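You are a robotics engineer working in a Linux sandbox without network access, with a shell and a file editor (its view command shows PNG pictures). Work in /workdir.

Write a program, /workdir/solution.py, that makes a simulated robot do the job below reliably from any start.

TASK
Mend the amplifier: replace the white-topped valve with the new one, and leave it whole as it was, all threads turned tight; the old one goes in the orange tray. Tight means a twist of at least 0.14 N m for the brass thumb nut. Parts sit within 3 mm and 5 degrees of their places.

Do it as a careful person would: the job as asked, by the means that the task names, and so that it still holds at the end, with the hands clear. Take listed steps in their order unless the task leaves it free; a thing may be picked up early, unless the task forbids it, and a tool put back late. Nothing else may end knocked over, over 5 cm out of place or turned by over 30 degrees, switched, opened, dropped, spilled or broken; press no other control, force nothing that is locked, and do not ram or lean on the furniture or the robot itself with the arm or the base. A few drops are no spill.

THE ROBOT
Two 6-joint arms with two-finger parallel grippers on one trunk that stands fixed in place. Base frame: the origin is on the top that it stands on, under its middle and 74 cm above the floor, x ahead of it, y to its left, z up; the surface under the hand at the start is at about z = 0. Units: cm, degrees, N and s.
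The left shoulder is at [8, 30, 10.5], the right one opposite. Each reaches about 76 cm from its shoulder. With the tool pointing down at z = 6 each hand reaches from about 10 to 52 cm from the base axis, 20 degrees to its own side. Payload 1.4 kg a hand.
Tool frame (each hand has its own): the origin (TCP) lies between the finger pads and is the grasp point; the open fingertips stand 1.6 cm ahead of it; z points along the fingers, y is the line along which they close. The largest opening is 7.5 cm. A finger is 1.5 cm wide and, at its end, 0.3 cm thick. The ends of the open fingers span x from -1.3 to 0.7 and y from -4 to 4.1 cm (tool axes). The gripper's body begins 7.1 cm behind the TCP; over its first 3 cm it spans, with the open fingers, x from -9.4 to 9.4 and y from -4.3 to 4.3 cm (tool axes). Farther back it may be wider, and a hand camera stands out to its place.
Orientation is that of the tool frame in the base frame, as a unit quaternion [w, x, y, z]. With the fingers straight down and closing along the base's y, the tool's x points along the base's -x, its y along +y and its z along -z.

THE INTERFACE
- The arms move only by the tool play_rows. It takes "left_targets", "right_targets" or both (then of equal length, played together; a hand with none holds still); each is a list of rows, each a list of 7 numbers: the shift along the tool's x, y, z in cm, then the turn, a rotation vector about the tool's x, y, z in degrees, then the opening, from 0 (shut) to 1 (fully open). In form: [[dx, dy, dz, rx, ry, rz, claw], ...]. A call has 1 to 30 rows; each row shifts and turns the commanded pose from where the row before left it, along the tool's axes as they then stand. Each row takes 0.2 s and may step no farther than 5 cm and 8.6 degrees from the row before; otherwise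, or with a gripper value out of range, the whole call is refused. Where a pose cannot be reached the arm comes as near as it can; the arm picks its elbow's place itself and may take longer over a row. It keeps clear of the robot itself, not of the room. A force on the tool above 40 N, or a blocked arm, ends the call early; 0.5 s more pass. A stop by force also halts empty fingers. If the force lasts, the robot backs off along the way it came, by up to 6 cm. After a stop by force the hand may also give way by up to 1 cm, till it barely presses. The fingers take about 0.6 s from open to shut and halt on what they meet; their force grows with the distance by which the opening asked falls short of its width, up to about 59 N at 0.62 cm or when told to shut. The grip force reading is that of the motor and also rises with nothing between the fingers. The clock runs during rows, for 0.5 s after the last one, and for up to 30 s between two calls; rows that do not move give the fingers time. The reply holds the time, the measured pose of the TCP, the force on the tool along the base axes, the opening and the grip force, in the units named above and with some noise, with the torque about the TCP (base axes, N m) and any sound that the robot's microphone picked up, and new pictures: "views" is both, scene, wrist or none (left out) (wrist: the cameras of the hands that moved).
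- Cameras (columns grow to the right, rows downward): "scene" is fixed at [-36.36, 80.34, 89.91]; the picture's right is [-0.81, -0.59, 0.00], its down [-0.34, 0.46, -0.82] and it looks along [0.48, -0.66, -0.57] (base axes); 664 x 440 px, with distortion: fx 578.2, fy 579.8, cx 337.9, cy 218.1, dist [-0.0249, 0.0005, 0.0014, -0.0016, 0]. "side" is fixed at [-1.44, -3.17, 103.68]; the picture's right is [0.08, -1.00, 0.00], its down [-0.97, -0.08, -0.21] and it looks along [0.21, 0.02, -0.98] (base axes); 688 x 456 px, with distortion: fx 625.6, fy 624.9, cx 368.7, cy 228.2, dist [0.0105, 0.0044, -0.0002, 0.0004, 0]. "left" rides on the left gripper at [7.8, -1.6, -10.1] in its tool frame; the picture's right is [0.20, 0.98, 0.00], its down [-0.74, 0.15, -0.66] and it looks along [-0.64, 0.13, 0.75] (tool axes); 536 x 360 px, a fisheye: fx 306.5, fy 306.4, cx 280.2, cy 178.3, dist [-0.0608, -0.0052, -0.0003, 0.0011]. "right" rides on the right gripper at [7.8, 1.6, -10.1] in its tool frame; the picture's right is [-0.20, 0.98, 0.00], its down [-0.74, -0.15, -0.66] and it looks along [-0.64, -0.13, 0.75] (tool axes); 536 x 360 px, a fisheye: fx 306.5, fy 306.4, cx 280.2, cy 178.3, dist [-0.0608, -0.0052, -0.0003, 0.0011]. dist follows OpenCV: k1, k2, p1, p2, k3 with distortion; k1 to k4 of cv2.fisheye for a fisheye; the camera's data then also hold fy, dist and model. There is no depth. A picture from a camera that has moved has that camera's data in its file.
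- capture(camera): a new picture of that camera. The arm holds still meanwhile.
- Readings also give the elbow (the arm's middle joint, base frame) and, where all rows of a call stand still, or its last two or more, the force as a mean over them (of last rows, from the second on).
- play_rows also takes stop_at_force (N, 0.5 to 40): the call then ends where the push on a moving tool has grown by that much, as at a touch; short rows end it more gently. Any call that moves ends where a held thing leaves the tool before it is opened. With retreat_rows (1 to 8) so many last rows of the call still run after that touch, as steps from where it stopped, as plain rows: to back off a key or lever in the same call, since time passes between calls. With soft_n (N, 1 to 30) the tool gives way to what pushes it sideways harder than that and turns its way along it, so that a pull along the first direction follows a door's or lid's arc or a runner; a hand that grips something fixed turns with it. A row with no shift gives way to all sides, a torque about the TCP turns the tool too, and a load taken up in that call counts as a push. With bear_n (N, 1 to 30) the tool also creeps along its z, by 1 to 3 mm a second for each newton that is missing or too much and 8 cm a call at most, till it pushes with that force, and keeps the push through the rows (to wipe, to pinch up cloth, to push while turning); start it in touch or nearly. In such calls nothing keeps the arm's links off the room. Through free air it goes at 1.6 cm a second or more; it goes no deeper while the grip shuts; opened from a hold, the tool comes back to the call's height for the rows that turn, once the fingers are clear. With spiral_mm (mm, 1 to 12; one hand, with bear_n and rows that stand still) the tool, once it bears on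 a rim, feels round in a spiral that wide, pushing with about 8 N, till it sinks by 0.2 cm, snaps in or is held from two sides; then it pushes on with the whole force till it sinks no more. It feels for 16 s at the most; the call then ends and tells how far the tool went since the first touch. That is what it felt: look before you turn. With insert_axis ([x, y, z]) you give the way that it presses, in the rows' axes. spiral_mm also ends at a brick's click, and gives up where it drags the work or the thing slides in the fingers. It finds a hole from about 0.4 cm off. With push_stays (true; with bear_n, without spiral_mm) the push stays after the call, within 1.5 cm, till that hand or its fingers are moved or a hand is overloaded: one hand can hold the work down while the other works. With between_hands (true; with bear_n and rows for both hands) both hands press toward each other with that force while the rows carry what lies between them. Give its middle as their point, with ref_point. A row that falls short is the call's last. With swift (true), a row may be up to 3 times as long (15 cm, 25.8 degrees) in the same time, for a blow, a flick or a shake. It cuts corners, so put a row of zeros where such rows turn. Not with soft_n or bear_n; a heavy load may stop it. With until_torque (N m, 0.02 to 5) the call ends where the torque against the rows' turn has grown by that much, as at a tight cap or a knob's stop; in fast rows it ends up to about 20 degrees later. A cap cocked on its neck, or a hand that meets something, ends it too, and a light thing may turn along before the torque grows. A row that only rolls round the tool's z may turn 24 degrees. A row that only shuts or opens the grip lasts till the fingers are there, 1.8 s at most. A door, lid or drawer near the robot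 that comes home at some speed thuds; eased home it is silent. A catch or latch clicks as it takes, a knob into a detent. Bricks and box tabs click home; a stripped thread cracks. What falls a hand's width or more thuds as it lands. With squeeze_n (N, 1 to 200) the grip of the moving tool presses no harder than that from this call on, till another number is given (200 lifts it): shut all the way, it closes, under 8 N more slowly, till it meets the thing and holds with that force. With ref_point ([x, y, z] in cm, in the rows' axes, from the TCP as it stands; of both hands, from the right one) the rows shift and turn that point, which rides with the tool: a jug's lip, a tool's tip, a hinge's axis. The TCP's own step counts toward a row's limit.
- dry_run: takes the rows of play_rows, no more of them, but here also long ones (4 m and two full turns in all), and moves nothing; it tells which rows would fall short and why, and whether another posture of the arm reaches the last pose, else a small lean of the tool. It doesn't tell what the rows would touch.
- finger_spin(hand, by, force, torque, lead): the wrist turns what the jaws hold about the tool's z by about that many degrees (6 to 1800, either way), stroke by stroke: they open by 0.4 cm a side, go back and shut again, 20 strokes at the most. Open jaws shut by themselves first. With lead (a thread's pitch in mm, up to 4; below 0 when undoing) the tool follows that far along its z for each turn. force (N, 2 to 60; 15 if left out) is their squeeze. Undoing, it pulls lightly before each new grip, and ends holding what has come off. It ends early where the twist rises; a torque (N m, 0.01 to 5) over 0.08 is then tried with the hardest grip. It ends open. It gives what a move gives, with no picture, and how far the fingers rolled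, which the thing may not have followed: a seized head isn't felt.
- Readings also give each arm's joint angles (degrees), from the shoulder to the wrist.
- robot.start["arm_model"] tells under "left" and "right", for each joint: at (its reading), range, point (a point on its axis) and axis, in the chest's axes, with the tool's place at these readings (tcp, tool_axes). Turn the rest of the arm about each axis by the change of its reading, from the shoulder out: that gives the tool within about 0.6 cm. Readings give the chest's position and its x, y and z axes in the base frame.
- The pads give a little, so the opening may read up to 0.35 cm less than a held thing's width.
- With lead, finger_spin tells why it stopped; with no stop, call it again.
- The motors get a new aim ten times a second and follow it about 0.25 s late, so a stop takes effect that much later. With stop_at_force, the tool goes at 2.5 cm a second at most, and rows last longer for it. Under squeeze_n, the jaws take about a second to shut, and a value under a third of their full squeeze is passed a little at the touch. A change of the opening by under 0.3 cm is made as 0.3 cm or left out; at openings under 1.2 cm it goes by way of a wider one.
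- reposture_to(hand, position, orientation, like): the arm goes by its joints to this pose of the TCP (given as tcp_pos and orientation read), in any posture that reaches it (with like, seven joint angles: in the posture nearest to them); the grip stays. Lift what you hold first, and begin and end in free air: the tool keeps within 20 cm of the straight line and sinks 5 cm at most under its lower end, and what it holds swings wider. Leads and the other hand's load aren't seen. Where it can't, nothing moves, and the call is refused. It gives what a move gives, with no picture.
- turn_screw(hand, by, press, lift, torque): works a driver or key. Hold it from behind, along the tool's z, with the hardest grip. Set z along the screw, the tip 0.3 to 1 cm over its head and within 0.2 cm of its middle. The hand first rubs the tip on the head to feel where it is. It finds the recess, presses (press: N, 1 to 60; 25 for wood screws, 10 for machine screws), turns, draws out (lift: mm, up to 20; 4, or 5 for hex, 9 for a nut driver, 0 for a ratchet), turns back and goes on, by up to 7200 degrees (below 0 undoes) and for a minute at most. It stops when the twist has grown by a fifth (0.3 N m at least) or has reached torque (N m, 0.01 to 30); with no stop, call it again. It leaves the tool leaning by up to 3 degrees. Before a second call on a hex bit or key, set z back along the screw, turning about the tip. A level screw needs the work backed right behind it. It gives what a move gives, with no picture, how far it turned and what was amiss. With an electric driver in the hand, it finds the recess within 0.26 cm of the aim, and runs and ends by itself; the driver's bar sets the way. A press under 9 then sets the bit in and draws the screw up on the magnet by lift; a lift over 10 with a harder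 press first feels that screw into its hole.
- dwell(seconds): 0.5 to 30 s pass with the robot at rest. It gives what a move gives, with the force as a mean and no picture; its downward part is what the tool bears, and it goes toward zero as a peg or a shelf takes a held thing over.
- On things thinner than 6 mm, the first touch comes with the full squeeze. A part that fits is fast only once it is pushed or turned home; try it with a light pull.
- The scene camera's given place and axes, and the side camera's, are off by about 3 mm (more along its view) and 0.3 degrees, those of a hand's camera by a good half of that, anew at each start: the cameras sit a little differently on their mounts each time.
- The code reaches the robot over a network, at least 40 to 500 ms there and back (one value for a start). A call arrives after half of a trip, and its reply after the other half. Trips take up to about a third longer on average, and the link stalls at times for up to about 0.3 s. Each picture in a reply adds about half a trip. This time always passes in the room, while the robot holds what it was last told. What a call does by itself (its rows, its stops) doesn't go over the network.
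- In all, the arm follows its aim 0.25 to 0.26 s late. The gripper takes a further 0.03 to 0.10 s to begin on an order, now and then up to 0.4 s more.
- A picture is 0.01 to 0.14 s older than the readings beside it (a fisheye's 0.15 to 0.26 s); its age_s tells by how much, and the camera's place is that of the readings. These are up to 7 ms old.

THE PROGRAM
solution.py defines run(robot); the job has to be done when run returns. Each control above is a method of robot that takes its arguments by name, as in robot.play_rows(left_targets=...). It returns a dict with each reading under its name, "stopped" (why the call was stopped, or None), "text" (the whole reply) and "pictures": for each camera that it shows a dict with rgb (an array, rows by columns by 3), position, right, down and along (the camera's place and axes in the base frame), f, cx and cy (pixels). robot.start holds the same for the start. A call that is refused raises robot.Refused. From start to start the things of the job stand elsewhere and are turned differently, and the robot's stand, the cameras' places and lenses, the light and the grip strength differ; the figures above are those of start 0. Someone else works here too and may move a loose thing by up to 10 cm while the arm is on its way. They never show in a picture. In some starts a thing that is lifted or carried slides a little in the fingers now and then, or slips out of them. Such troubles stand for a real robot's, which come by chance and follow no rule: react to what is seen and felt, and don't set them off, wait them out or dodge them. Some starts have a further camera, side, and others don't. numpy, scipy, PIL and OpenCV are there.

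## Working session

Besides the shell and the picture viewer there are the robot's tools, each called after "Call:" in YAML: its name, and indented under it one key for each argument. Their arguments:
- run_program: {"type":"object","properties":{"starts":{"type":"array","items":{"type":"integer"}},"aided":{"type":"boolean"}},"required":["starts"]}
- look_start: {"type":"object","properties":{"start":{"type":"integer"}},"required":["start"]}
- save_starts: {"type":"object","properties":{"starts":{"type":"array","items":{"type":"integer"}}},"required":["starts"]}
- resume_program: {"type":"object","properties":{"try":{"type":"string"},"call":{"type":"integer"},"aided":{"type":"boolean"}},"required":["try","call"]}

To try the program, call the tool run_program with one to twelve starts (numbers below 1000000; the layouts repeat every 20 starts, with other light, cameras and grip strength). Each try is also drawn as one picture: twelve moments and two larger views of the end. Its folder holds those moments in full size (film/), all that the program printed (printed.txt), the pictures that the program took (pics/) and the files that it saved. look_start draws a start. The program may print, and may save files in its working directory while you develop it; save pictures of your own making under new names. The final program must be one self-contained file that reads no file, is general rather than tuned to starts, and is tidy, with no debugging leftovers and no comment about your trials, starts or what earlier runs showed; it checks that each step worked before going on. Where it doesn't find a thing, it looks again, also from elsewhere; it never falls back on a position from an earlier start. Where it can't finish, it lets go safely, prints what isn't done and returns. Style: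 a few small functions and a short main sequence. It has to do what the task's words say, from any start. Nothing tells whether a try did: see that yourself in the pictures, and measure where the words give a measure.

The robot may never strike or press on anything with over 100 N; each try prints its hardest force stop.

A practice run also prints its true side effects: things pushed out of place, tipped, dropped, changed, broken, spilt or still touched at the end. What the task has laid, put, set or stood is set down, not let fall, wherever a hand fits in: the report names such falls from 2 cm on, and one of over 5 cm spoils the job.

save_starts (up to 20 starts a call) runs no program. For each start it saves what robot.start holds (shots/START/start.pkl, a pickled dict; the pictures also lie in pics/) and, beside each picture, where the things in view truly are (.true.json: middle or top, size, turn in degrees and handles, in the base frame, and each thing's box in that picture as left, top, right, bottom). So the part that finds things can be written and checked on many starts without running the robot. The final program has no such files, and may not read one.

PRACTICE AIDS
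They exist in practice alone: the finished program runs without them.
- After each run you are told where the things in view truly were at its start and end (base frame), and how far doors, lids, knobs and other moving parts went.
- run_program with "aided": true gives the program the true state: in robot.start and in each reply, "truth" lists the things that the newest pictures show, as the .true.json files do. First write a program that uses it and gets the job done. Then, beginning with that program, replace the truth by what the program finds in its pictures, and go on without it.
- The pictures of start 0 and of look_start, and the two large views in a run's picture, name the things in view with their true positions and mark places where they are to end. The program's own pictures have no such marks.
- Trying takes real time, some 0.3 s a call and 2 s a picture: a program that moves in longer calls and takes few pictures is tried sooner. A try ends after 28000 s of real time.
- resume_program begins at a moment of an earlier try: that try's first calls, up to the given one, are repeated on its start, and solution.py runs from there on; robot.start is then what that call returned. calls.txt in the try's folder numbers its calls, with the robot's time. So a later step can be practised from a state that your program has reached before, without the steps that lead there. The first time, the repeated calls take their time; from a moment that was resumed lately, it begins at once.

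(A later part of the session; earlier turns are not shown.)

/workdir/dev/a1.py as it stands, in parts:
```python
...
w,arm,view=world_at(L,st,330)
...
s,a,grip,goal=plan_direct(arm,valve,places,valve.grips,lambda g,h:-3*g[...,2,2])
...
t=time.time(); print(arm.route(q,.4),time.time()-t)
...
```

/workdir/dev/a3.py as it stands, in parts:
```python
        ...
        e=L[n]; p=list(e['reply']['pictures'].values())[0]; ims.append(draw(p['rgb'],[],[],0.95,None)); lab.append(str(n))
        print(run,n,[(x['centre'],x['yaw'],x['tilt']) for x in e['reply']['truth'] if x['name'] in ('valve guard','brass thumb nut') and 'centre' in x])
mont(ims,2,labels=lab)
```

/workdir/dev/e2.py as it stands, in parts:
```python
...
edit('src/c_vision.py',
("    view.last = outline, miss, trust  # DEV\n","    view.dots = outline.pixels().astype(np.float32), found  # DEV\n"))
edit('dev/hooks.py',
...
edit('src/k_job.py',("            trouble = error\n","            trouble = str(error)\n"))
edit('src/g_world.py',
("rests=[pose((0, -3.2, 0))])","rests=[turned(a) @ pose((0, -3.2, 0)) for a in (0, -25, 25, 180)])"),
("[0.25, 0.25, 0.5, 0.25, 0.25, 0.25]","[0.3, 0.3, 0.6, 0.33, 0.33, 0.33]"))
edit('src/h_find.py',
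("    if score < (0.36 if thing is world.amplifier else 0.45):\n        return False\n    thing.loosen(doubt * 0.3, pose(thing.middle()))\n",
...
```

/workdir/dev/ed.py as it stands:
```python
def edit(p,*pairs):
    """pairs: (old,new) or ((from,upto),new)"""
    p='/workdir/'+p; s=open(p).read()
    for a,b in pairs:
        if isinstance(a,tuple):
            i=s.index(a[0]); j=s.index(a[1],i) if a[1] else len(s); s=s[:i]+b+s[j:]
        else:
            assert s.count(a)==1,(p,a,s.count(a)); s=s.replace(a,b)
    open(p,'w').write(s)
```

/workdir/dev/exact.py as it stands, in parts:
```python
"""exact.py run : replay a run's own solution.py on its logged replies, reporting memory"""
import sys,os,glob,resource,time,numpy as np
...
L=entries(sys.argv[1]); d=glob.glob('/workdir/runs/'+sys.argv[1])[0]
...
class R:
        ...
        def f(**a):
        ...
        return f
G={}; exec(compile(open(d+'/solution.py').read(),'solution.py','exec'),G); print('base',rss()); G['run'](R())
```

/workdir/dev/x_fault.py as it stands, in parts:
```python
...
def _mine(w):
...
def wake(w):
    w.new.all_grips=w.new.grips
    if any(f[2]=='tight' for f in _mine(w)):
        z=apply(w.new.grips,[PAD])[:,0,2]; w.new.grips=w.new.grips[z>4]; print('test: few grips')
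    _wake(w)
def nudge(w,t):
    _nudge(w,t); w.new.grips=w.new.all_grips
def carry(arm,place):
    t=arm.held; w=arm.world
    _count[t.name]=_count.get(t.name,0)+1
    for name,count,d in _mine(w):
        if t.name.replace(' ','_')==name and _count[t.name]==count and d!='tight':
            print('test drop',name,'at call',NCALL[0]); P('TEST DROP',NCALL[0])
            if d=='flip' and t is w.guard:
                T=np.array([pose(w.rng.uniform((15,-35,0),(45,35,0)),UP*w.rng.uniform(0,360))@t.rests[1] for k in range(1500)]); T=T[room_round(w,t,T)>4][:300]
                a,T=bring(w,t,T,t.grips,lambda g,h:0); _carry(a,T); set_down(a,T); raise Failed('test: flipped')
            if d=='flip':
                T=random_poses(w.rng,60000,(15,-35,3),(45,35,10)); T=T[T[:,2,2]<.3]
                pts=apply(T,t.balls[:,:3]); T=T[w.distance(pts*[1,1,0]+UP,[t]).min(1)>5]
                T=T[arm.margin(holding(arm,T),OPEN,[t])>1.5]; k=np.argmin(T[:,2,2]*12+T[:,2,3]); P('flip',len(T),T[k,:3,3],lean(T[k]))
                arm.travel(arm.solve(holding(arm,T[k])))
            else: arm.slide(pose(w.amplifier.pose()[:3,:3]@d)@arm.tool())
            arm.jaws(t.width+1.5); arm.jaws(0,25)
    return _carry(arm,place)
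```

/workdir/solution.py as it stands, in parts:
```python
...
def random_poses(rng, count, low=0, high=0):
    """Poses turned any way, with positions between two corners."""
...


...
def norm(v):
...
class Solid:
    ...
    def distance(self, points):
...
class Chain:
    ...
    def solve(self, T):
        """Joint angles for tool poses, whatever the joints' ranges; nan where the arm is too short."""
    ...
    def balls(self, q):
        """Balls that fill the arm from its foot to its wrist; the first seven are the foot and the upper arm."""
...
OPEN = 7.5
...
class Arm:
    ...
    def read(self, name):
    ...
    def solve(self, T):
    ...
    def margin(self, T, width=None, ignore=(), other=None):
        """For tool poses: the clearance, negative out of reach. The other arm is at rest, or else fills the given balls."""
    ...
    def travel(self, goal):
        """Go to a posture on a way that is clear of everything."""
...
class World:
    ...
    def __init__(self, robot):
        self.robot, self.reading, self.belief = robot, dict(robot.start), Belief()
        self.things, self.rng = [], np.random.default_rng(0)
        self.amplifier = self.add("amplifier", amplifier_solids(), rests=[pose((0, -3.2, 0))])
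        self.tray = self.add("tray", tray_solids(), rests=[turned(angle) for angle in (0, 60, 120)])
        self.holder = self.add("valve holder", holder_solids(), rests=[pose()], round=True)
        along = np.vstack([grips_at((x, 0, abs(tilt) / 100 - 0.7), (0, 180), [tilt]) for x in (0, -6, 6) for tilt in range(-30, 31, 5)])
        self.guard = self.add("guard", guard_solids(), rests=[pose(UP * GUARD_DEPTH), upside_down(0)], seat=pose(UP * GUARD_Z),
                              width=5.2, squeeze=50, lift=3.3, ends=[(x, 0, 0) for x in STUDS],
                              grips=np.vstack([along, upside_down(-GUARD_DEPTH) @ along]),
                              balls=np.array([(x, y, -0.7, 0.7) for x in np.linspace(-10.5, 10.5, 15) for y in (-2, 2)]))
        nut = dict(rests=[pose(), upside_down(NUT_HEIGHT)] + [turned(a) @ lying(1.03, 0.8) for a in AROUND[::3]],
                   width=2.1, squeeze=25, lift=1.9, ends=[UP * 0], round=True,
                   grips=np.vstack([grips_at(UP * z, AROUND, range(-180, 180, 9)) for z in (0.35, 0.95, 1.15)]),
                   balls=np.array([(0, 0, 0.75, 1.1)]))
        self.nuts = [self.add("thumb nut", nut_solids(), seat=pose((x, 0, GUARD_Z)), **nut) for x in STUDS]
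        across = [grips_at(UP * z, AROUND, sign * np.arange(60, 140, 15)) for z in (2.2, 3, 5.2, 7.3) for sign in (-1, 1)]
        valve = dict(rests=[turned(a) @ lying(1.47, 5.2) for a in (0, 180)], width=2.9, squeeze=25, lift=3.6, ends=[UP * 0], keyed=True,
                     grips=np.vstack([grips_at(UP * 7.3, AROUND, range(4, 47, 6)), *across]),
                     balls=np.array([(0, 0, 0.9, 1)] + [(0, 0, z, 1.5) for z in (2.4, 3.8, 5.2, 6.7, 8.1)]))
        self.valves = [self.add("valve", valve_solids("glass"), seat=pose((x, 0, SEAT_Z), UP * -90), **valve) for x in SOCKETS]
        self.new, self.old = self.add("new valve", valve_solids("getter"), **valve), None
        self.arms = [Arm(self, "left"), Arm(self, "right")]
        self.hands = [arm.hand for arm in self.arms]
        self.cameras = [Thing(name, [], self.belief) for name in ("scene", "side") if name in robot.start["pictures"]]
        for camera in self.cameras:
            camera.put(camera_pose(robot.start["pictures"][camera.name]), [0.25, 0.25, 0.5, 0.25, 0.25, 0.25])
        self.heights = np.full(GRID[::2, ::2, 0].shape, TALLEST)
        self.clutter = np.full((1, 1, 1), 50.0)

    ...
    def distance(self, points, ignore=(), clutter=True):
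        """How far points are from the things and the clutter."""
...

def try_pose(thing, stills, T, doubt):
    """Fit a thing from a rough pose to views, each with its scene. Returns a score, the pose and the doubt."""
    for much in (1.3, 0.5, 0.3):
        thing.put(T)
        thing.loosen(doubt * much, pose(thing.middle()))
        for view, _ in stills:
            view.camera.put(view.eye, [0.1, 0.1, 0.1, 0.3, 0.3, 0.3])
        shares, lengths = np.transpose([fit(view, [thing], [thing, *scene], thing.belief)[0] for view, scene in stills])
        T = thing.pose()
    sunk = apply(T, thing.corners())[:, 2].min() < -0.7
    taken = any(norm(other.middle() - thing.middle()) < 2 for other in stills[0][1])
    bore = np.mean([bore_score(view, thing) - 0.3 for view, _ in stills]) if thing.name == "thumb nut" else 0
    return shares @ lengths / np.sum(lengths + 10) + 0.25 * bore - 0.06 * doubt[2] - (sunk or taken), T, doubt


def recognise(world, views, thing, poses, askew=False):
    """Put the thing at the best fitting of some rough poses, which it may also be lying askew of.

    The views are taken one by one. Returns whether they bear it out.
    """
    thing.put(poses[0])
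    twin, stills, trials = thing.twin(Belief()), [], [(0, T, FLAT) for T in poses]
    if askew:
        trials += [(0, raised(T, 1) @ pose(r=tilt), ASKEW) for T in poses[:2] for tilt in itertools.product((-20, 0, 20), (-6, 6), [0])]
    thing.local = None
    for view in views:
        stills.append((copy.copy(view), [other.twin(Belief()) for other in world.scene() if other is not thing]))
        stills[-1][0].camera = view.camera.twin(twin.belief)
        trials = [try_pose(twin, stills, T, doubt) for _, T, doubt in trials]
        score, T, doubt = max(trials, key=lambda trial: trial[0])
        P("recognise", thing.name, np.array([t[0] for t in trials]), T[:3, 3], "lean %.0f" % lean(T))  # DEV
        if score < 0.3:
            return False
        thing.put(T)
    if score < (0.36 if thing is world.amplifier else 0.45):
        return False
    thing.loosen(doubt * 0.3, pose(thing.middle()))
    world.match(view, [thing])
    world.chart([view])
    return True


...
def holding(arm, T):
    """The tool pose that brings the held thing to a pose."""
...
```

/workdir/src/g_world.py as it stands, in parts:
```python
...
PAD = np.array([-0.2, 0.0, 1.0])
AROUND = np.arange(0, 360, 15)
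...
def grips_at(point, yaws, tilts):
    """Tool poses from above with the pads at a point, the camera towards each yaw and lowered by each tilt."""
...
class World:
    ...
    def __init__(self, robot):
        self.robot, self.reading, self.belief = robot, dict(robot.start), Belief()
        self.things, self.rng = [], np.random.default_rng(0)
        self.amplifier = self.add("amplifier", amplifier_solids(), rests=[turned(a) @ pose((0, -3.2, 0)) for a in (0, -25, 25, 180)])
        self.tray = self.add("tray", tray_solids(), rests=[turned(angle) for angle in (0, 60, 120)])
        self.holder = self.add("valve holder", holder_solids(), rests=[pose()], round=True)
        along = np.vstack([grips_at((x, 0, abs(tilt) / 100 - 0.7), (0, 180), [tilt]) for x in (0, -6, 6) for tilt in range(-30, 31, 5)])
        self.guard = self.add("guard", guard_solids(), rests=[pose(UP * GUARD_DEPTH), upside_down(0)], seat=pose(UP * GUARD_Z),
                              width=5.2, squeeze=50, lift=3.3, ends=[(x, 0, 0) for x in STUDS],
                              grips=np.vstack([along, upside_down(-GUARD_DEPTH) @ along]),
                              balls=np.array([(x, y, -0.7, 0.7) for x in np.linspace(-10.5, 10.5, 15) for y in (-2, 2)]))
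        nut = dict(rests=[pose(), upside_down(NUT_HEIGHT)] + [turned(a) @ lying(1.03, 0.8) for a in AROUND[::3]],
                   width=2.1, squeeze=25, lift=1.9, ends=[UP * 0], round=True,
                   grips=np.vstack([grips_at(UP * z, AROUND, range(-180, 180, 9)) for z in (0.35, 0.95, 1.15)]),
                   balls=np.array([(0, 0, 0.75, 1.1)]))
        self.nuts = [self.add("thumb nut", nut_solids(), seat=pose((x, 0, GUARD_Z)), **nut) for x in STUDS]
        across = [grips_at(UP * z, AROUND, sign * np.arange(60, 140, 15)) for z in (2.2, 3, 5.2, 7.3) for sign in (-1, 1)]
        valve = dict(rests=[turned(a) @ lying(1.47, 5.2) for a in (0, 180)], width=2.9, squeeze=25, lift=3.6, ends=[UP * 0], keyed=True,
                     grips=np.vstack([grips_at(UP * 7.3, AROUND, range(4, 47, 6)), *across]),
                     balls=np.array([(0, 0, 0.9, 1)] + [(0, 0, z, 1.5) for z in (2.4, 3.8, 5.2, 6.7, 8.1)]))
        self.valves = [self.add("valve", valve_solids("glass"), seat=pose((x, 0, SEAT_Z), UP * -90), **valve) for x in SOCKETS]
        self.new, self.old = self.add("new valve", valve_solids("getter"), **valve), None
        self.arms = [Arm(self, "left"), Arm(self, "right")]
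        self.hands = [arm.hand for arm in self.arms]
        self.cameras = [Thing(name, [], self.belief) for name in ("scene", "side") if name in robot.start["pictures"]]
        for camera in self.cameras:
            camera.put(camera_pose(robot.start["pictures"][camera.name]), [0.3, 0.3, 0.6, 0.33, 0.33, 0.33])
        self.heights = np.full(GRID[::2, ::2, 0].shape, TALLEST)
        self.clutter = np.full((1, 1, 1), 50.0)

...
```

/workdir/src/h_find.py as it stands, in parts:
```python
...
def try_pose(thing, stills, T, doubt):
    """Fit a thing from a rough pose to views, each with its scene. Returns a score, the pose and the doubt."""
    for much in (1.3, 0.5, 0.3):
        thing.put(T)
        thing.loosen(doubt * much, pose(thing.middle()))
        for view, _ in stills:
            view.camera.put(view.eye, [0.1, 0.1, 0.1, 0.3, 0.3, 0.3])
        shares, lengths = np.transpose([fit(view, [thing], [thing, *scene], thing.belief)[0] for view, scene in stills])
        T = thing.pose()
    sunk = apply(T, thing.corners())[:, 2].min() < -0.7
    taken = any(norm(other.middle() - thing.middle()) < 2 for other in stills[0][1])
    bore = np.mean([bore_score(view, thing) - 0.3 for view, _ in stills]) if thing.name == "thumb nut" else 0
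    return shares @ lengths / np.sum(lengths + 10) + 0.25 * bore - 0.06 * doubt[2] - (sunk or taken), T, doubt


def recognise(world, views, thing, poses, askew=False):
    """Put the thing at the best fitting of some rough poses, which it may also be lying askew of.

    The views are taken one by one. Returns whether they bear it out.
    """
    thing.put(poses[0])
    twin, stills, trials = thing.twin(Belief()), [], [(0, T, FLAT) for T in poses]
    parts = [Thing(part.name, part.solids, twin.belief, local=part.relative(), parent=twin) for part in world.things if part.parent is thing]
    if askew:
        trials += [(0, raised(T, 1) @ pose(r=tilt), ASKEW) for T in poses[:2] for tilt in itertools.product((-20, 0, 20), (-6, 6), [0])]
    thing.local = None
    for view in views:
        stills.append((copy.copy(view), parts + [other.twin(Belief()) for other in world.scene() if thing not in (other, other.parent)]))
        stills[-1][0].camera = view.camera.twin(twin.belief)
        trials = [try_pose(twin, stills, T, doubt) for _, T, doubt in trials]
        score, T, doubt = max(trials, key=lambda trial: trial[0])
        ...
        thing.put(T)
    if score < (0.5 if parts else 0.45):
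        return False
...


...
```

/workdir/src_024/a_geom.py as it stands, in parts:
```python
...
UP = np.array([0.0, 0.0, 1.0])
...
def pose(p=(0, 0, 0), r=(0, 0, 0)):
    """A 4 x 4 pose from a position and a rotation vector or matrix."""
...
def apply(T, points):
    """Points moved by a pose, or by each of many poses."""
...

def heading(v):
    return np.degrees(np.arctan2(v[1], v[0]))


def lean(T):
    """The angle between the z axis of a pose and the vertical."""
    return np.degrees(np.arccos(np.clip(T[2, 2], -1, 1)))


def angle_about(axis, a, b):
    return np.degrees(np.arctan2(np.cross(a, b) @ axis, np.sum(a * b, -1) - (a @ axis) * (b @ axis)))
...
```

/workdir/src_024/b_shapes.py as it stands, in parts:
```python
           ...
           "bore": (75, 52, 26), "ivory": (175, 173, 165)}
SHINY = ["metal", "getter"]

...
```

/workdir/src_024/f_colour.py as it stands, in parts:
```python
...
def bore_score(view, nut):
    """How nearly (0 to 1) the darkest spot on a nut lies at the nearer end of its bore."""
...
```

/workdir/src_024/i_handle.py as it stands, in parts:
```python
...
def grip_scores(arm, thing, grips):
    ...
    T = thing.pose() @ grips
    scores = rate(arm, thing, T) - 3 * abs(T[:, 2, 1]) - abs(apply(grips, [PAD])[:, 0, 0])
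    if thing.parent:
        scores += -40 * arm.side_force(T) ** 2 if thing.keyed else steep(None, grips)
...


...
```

```bash
cd /workdir/dev; sed 's/^G={}.*//' exact.py > exact2.py; cat >> exact2.py <<'E'
R.peak=1e9; del L[int(sys.argv[2]):]
G={}; exec(compile(open(d+'/solution.py').read().replace('view.last = outline, miss, trust','pass'),'solution.py','exec'),G)
tp=G['try_pose']; acc=[]
def try_pose(thing,stills,T,doubt):
    if thing.name=='thumb nut':
        G['SHINY'].append('brass'); acc.append(tp(thing,stills,T,doubt)); G['SHINY'].pop(); R.k=len(stills)
    return tp(thing,stills,T,doubt)
def P(*a):
    if a[0]=='recognise' and a[1]=='thumb nut':
        s=np.array([x[0] for x in acc]); T=acc[s.argmax()][1]; mid=T@[0,0,.73,1]
        tr=[t['centre'] for e in L[max(1,R.n-3):R.n+1] for t in e['reply'].get('truth',[]) if t['name']=='brass thumb nut']
        err=min([np.linalg.norm(mid[:3]-c) for c in tr]+[99])
        if max(s.max(),a[2].max())>.27: print('#%d v%d %s %.2f[%d]>%.2f[%d] 2nd %.2f |'%(R.n,R.k,'TRUE' if err<1.6 else 'false',a[2].max(),a[2].argmax(),s.max(),s.argmax(),np.sort(s)[-2:][0]),end=' ',flush=True)
        acc.clear()
G['try_pose']=try_pose; G['P']=P; G['run'](R())
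E
(timeout 560 python3 exact2.py 024_start21 470 > /tmp/s0.txt 2>&1; ) & (timeout 280 python3 exact2.py 023_start52 2000 >/tmp/s1.txt 2>&1; echo >>/tmp/s1.txt;  timeout 280 python3 exact2.py 023_start20 2000 >>/tmp/s1.txt 2>&1); wait; cat /tmp/s0.txt /tmp/s1.txt | sed 's/0\.\([0-9]\)/.\1/g' | cut -c1-2500
```

```text
test drop thumb_nut at call 182
#200 v1 TRUE .76[1]>.87[1] 2nd .53 | #203 v2 TRUE .78[1]>.90[1] 2nd .53 | #206 v3 TRUE .71[1]>.80[1] 2nd .56 | #222 v1 TRUE .79[1]>.90[1] 2nd .57 | #224 v2 TRUE .57[1]>.76[1] 2nd .63 | #226 v3 TRUE .60[1]>.75[1] 2nd .56 | #251 v1 false .29[6]>.48[5] 2nd .40 | #253 v1 false .32[6]>.28[2] 2nd .22 | #262 v1 false .17[3]>.29[3] 2nd .27 | #273 v1 false .29[3]>.50[3] 2nd .49 | #277 v1 false .29[8]>.42[3] 2nd .27 | #279 v1 false .03[2]>.31[8] 2nd .12 | #282 v1 false .13[4]>.35[5] 2nd .33 | #307 v1 false .26[8]>.35[6] 2nd .25 | #309 v1 false .23[6]>.36[4] 2nd .18 | #315 v1 false .14[1]>.30[1] 2nd .28 | #318 v1 false .15[6]>.34[7] 2nd .32 | #332 v1 false .30[9]>.39[1] 2nd .37 | #336 v2 false .24[3]>.28[6] 2nd .25 | #339 v1 false .33[5]>.37[7] 2nd .32 | #342 v2 false .14[6]>.30[1] 2nd .24 | #346 v1 false .26[6]>.39[3] 2nd .37 | #358 v1 false .34[7]>.41[7] 2nd .32 | #360 v2 false .20[3]>.27[7] 2nd .23 | #362 v1 false .29[3]>.63[7] 2nd .49 | #366 v1 false .19[4]>.41[9] 2nd .26 | #369 v1 false .24[1]>.35[11] 2nd .33 | #395 v1 false .24[8]>.40[0] 2nd .39 | #398 v1 false .26[2]>.36[2] 2nd .29 | #404 v1 false .04[9]>.37[9] 2nd .31 | #407 v1 false .24[0]>.30[10] 2nd .30 | #420 v1 false .33[5]>.45[0] 2nd .34 | #424 v1 false .32[6]>.46[6] 2nd .42 | #426 v2 TRUE .34[6]>.31[6] 2nd .27 | #428 v3 TRUE .28[6]>.32[6] 2nd .27 | #430 v1 false .10[4]>.32[5] 2nd .08 | #432 v1 TRUE .79[1]>.93[1] 2nd .71 | #434 v2 TRUE .73[1]>.85[1] 2nd .48 | #436 v3 TRUE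 .71[1]>.82[1] 2nd .54 | #461 v1 false .36[6]>.38[1] 2nd .36 | #463 v2 false .22[9]>.46[5] 2nd .33 | #465 v1 TRUE .60[4]>.78[4] 2nd .53 | #467 v2 TRUE .82[4]>.86[4] 2nd .84 | #469 v3 TRUE .79[5]>.82[5] 2nd .79 | #242 v1 TRUE .73[0]>.75[0] 2nd .75 | #355 v1 TRUE .98[0]>.97[0] 2nd .97 | #559 v1 TRUE .63[1]>.79[0] 2nd .72 | #561 v2 TRUE .76[0]>.85[0] 2nd .74 | #564 v3 TRUE .76[0]>.88[0] 2nd .80 | #823 v1 false .67[1]>.86[1] 2nd .72 | #825 v2 false .76[1]>.88[1] 2nd .75 | #828 v3 false .76[1]>.89[1] 2nd .75 | #853 v1 TRUE .45[3]>.58[3] 2nd .45 | #855 v2 TRUE .45[3]>.56[3] 2nd .40 | #857 v3 TRUE .57[3]>.68[3] 2nd .40 | #883 v1 TRUE .47[4]>.69[3] 2nd .53 | #885 v2 TRUE .57[4]>.53[4] 2nd .53 | 
test drop thumb_nut at call 147
#165 v1 false .44[7]>.43[7] 2nd .29 | #168 v2 false .27[8]>.39[6] 2nd .35 | #171 v1 false .22[7]>.37[7] 2nd .29 | #173 v1 false .36[7]>.29[9] 2nd .27 | #175 v2 false .28[8]>.29[0] 2nd .23 | #178 v1 false .20[8]>.27[1] 2nd .23 | #181 v1 TRUE .78[5]>.85[5] 2nd .53 | #183 v2 TRUE .79[5]>.83[5] 2nd .51 | #186 v3 TRUE .69[5]>.76[5] 2nd .47 | #204 v1 false .21[0]>.54[0] 2nd .54 | #212 v1 TRUE .80[0]>.87[0] 2nd .63 | #214 v2 TRUE .81[0]>.87[0] 2nd .72 | #216 v3 TRUE .75[0]>.84[0] 2nd .68 | #354 v1 TRUE .83[0]>.89[0] 2nd .89 | The new valve is in, the guard is on, both nuts are tight and the old valve lies in the tray.
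```

```bash
cd /workdir/dev; cat > e3.py <<'E'
from ed import edit
edit('src/b_shapes.py',('SHINY = ["metal", "getter"]','SHINY = ["metal", "getter", "brass"]'))
edit('src/h_find.py',("bore_score(view, thing) - 0.3","bore_score(view, thing) - 0.45"),("    if score < (0.5 if parts else 0.45):","    if score < 0.5:"))
edit('src/g_world.py',("        across = [grips_at(UP * z, AROUND, sign * np.arange(60, 140, 15)) for z in (2.2, 3, 5.2, 7.3) for sign in (-1, 1)]",
"        across = [grips_at(UP * z, AROUND, sign * np.arange(60, 140, 15)) @ pose(UP * 0.3) for z in (2.2, 3, 5.2, 7) for sign in (-1, 1)]"))
edit('src/i_handle.py',("- abs(apply(grips, [PAD])[:, 0, 0])\n","- abs(apply(grips, [PAD])[:, 0, 0]).round()\n"))
edit('src/a_geom.py',('''def heading(v):
    return np.degrees(np.arctan2(v[1], v[0]))


def lean(T):
    """The angle between the z axis of a pose and the vertical."""
    return np.degrees(np.arccos(np.clip(T[2, 2], -1, 1)))


''','''heading = lambda v: np.degrees(np.arctan2(v[1], v[0]))  # DEV
lean = lambda T: np.degrees(np.arccos(np.clip(T[2, 2], -1, 1)))  # DEV
'''))
E
python3 e3.py; cat fakeall.sh mkfault.py; cat fake.py | head -70
```

```text
cd /workdir/dev; export OMP_NUM_THREADS=1 OPENBLAS_NUM_THREADS=1
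echo ${@:-$(seq 0 19)} | tr ' ' '\n' | xargs -P2 -I{} sh -c 'echo "{}: $(timeout 280 python3 fake.py {} 1 2>&1 | grep -v withdraw | cut -c1-90 | tail -3 | sed "s/The new valve is in.*/OK/" | tr "\n" " ")"'
"""mkfault.py START:name:count:(dx,dy,dz|flip|wall|tight) ... -> x_fault.py"""
import sys,pickle,numpy as np
F=[]
for a in sys.argv[1:]:
    n,name,count,d=a.split(':'); s=pickle.load(open(f'/workdir/shots/{n}/start.pkl','rb'))
    F.append((list(map(float,s['pictures']['scene']['position']))+list(map(float,s['left_tcp_pos'])),name,int(count),d if d.isalpha() else eval(d)))
open('x_fault.py','w').write(f'FAULTS={F!r}\n'+open('fault_body.py').read())
"""fake.py start: runs solution.py on a kinematic stand-in (no vision, no physics)"""
import sys,os,json,glob,pickle,time
D='/tmp/fake/'+sys.argv[1]; os.makedirs(D,exist_ok=True); os.chdir(D)
exec(compile(open('/workdir/solution.py').read(),'/workdir/solution.py','exec'))
def all_truth(n):
    out={}
    for m in (n,(n+20)%40):
        for f in glob.glob(f'/workdir/shots/{m}/pics/*.true.json'):
            j=json.load(open(f))
            for t in (j if isinstance(j,list) else j.get('things',[])):
                if 'centre' in t: out[t['name'],tuple(t['centre'])]=t
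    return list(out.values())
class Fake:
    class Refused(Exception): pass
    def __init__(s,n):
        s.start=pickle.load(open(f'/workdir/shots/{n}/start.pkl','rb')); s.start['truth']=all_truth(n); s.t=0
        s.cmd={h:tool_pose(s.start,h) for h in ('left','right')}; s.ch={h:Chain(s.start,h) for h in s.cmd}; s.q={h:s.ch[h].solve(s.cmd[h]) for h in s.cmd}; s.w={h:7.5 for h in s.cmd}; s.thick={h:0 for h in s.cmd}
    def resume(s):
        import base64,zlib
        st=pickle.loads(zlib.decompress(base64.b64decode(CKPT)))['state']; s.start.update(st['reading'])
        for h,a in zip(s.cmd,st['arms']): s.cmd[h]=a['command']; s.q[h]=s.ch[h].solve(tool_pose(s.start,h)); s.w[h]=s.start[h+'_gripper_width']
    def reply(s):
        r=dict(time=round(s.t,1),stopped=None,text='',pictures={})
        for h in s.cmd:
            T=s.ch[h].tool(s.q[h]); r[h+'_tcp_pos']=T[:3,3].tolist(); r[h+'_orientation']=np.roll(Rotation.from_matrix(T[:3,:3]).as_quat(),1).tolist(); r[h+'_gripper_width']=s.w[h]
        return r
    def play_rows(s,**k):
        for h in s.cmd:
            rows=k.get(h+'_targets',[]); assert len(rows)<=30
            for r in rows:
                f=3 if k.get('swift') else 1; assert norm(np.array(r[:3]))<=5*f and norm(np.array(r[3:6]))<=8.6*f and 0<=r[6]<=1,r
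                s.cmd[h]=s.cmd[h]@pose(r[:3],r[3:6]); c=s.ch[h].solve(s.cmd[h]); s.q[h]=np.clip(s.q[h],c-FRICTION,c+FRICTION); s.w[h]=r[6]*7.5 or s.thick[h]; s.t+=.2
        s.t+=.7; return s.reply()
    def dwell(s,seconds): return s.reply()
    def reposture_to(s,**k): return s.reply()
    def capture(s,camera): return dict(stopped=None,text='',pictures={camera:s.start['pictures'][camera]})
def _match(w,view,things):
    for t in things: w.belief.forget(t.block,np.zeros(6))
    return {t:.9 for t in things}
World.match=_match
NAMES={'amplifier':'valve amplifier','tray':'orange tray','valve holder':'valve holder','new valve':'valve'}
def candidates(views,thing):
    g=[t for t in TRUTH if t['name']==NAMES[thing.name] and (t['name']!='valve' or t['centre'][2]<3)]
    if not g: h=[t for t in TRUTH if t['name']=='valve holder'][0]['centre']; g=[dict(centre=(h[0],h[1]+44),yaw=20)]
    g=g[0]; return [pose([*g['centre'][:2],0],UP*(g['yaw']+90*(thing.name=='new valve')))]
def recognise(w,views,thing,poses,askew=0): list(views); thing.put(poses[0]); w.chart([]); return True
def carve(heights,view):
    g=GRID[::2,::2]; H=np.zeros_like(heights); h=[t for t in TRUTH if t['name']=='valve holder'][0]['centre']
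    H[(g[...,1]<h[1]-21)|(g[...,0]>h[0]+25)]=28
    for t in TRUTH:
        if 'leaflet' in t['name'] or 'micro' in t['name'] or 'foam' in t['name']:
            d=g-t['centre']
            if 'leaflet' in t['name']: H=np.maximum(H,((abs(d[...,1])<20)*np.clip((d[...,0]+7)*3.3,0,28)).astype(int))
            else: H[norm(d[...,:2])<3]=8
    d=g-h-[20,23,0]; H=np.maximum(H,((abs(d[...,1])<20)*np.clip((d[...,0]+8)*3.3,0,28)).astype(int))
    for y in (-30,30): H[(abs(g[...,0]-6)<5)&(abs(g[...,1]-y)<10)]=4
    H[norm(g)<6]=12
    return H
def pick_out_old_valve(w): w.old=w.valves[1]
def check_places(w,s): pass
def locate(w,t): T=t.pose(); t.put(pose(t.middle()*[1,1,0],UP*heading(T[:3,2]))@t.rests[0])
_clamp=clamp
def clamp(arm,thing,*a): arm.world.robot.thick[arm.side]=thing.width-.1; _clamp(arm,thing,*a)
_stroke=stroke
def stroke(arm,nut,grips,way,s): _stroke(arm,nut,grips,way,s); nut.local=nut.local.copy(); nut.local[2,3]=np.clip(nut.local[2,3]+way*.3,14.8,15.4)
Arm.press=lambda a,T,p,f:a.slide(T)
_tight=is_tight
def white_in_tray(w): look_at(w,w.tray.middle(),27); return True
def find_roll(w,v): v.put(v.relative()@turned(100))
def is_tight(a,n,g): _tight(a,n,g); return True
```

```bash
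cd /workdir/dev; python3 - <<'E'
from ed import edit
edit('dev/fault_body.py',
("    _wake(w)\n","""    if any(f[2]=='noside' for f in _mine(w)): w.cameras=w.cameras[:1]; print('test: no side')
    if any(f[2]=='handfind' for f in _mine(w)): _count['blind']=1; w.cameras=w.cameras[:1]; print('test: hand find')
    _wake(w)
_identify=identify
def identify(w,t,views,hints=()):
    if t is w.amplifier and _count.get('blind') and not hints:
        views=[v for v in views if v.camera.parent]
        if not views: return False
    return _identify(w,t,views,hints)
"""),
("and d!='tight':","and d not in('tight','noside','handfind'):"),
(("            if d=='flip' and t is w.guard:","            else: arm.slide"),"""            if d=='flip':
                T=random_poses(w.rng,150000,(15,-35,3),(45,35,16)); T=T[(T[:,2,2]<.3)&((abs(T[:,2,0])<.3)|t.round)]
                pts=apply(T,t.balls[:,:3]); T=T[(w.distance(pts*[1,1,0]+UP,[t]).min(1)>2.5)&(pts[...,2].min(1)>1.5)]
                T=T[arm.margin(holding(arm,T),OPEN,[t])>1]
                if not len(T): print('no flip pose'); continue
                k=np.argmin(T[:,2,2]*25+T[:,2,3]); P('flip',len(T),T[k,:3,3],lean(T[k])); print('flip',T[k,:3,3],lean(T[k]))
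                arm.travel(arm.solve(holding(arm,T[k])))
"""))
E
python3 mkfault.py 5:x:0:noside 12:x:0:noside 38:x:0:noside 6:x:0:handfind 29:x:0:handfind 35:guard:1:flip 30:guard:1:flip 23:guard:2:flip 22:guard:1:flip 21:thumb_nut:1:flip; python3 build.py x_fault.py
sed "s#open(d+'/solution.py')#open('/workdir/solution.py')#; s/^G={}/R.peak=1e9; del L[int(sys.argv[2]):]; G={}/" exact.py > exact3.py
for r in 024_start13 024_start34 022_start33; do timeout 100 python3 exact3.py $r 9 | tail -1; grep -v "hand" /tmp/exact/log.txt | cut -c1-150 | tail -4; done; timeout 450 bash fakeall.sh 35 30 23 22
```

```text
candidates amplifier [(0.45, 31.0, -4.0, 280), (0.43, 29.5, -8.0, 320), (0.42, 29.5, -10.5, 260), (0.4, 53.5, -44.0, 170)]
recognise amplifier [0.67 0.66 0.66 0.18] [29.03 -4.52  0.  ] lean 0
  #8 look sc ampli 0.72/116
  viewpoint right [31.29 -4.08  8.25] 3.1
candidates amplifier [(0.52, 23.0, 5.5, 260), (0.44, 23.5, 4.5, 90), (0.43, 31.5, 4.0, 80), (0.4, 19.0, 1.0, 300)]
recognise amplifier [0.77 0.76 0.77 0.35] [19.34  5.06 -0.  ] lean 0
  #8 look sc ampli 0.88/72
  viewpoint right [21.52  4.75  8.24] 3.1
candidates amplifier [(0.44, 31.0, -3.5, 280), (0.42, 29.0, -8.0, 320), (0.38, 53.0, -44.0, 170), (0.38, 28.5, -12.5, 260)]
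recognise amplifier [0.58 0.58 0.6  0.2 ] [27.77 -4.53 -0.  ] lean 0
  #8 look sc ampli 0.64/109
  viewpoint right [30.3  -3.88  8.24] 3.1
35: OK cpu 18 s, memory 340 MB  sim 574 cpu 18 calls 364 
23: OK cpu 18 s, memory 360 MB  sim 563 cpu 18 calls 366 
30: OK cpu 40 s, memory 348 MB  sim 582 cpu 41 calls 369 
22: OK cpu 23 s, memory 336 MB  sim 563 cpu 22 calls 367 
```

```bash
cd /workdir; grep -h "flip" /tmp/fake/{35,30,23,22}/log.txt
```

```text
flip 8 [ 39.8  -34.73  14.  ] 93.15638826564539
flip 4 [ 38.28 -17.39   8.64] 74.15603366132974
flip 23 [ 43.6  -22.01  10.59] 90.90481811713698
flip 26 [ 39.12 -29.79  12.47] 103.36247721868715
```

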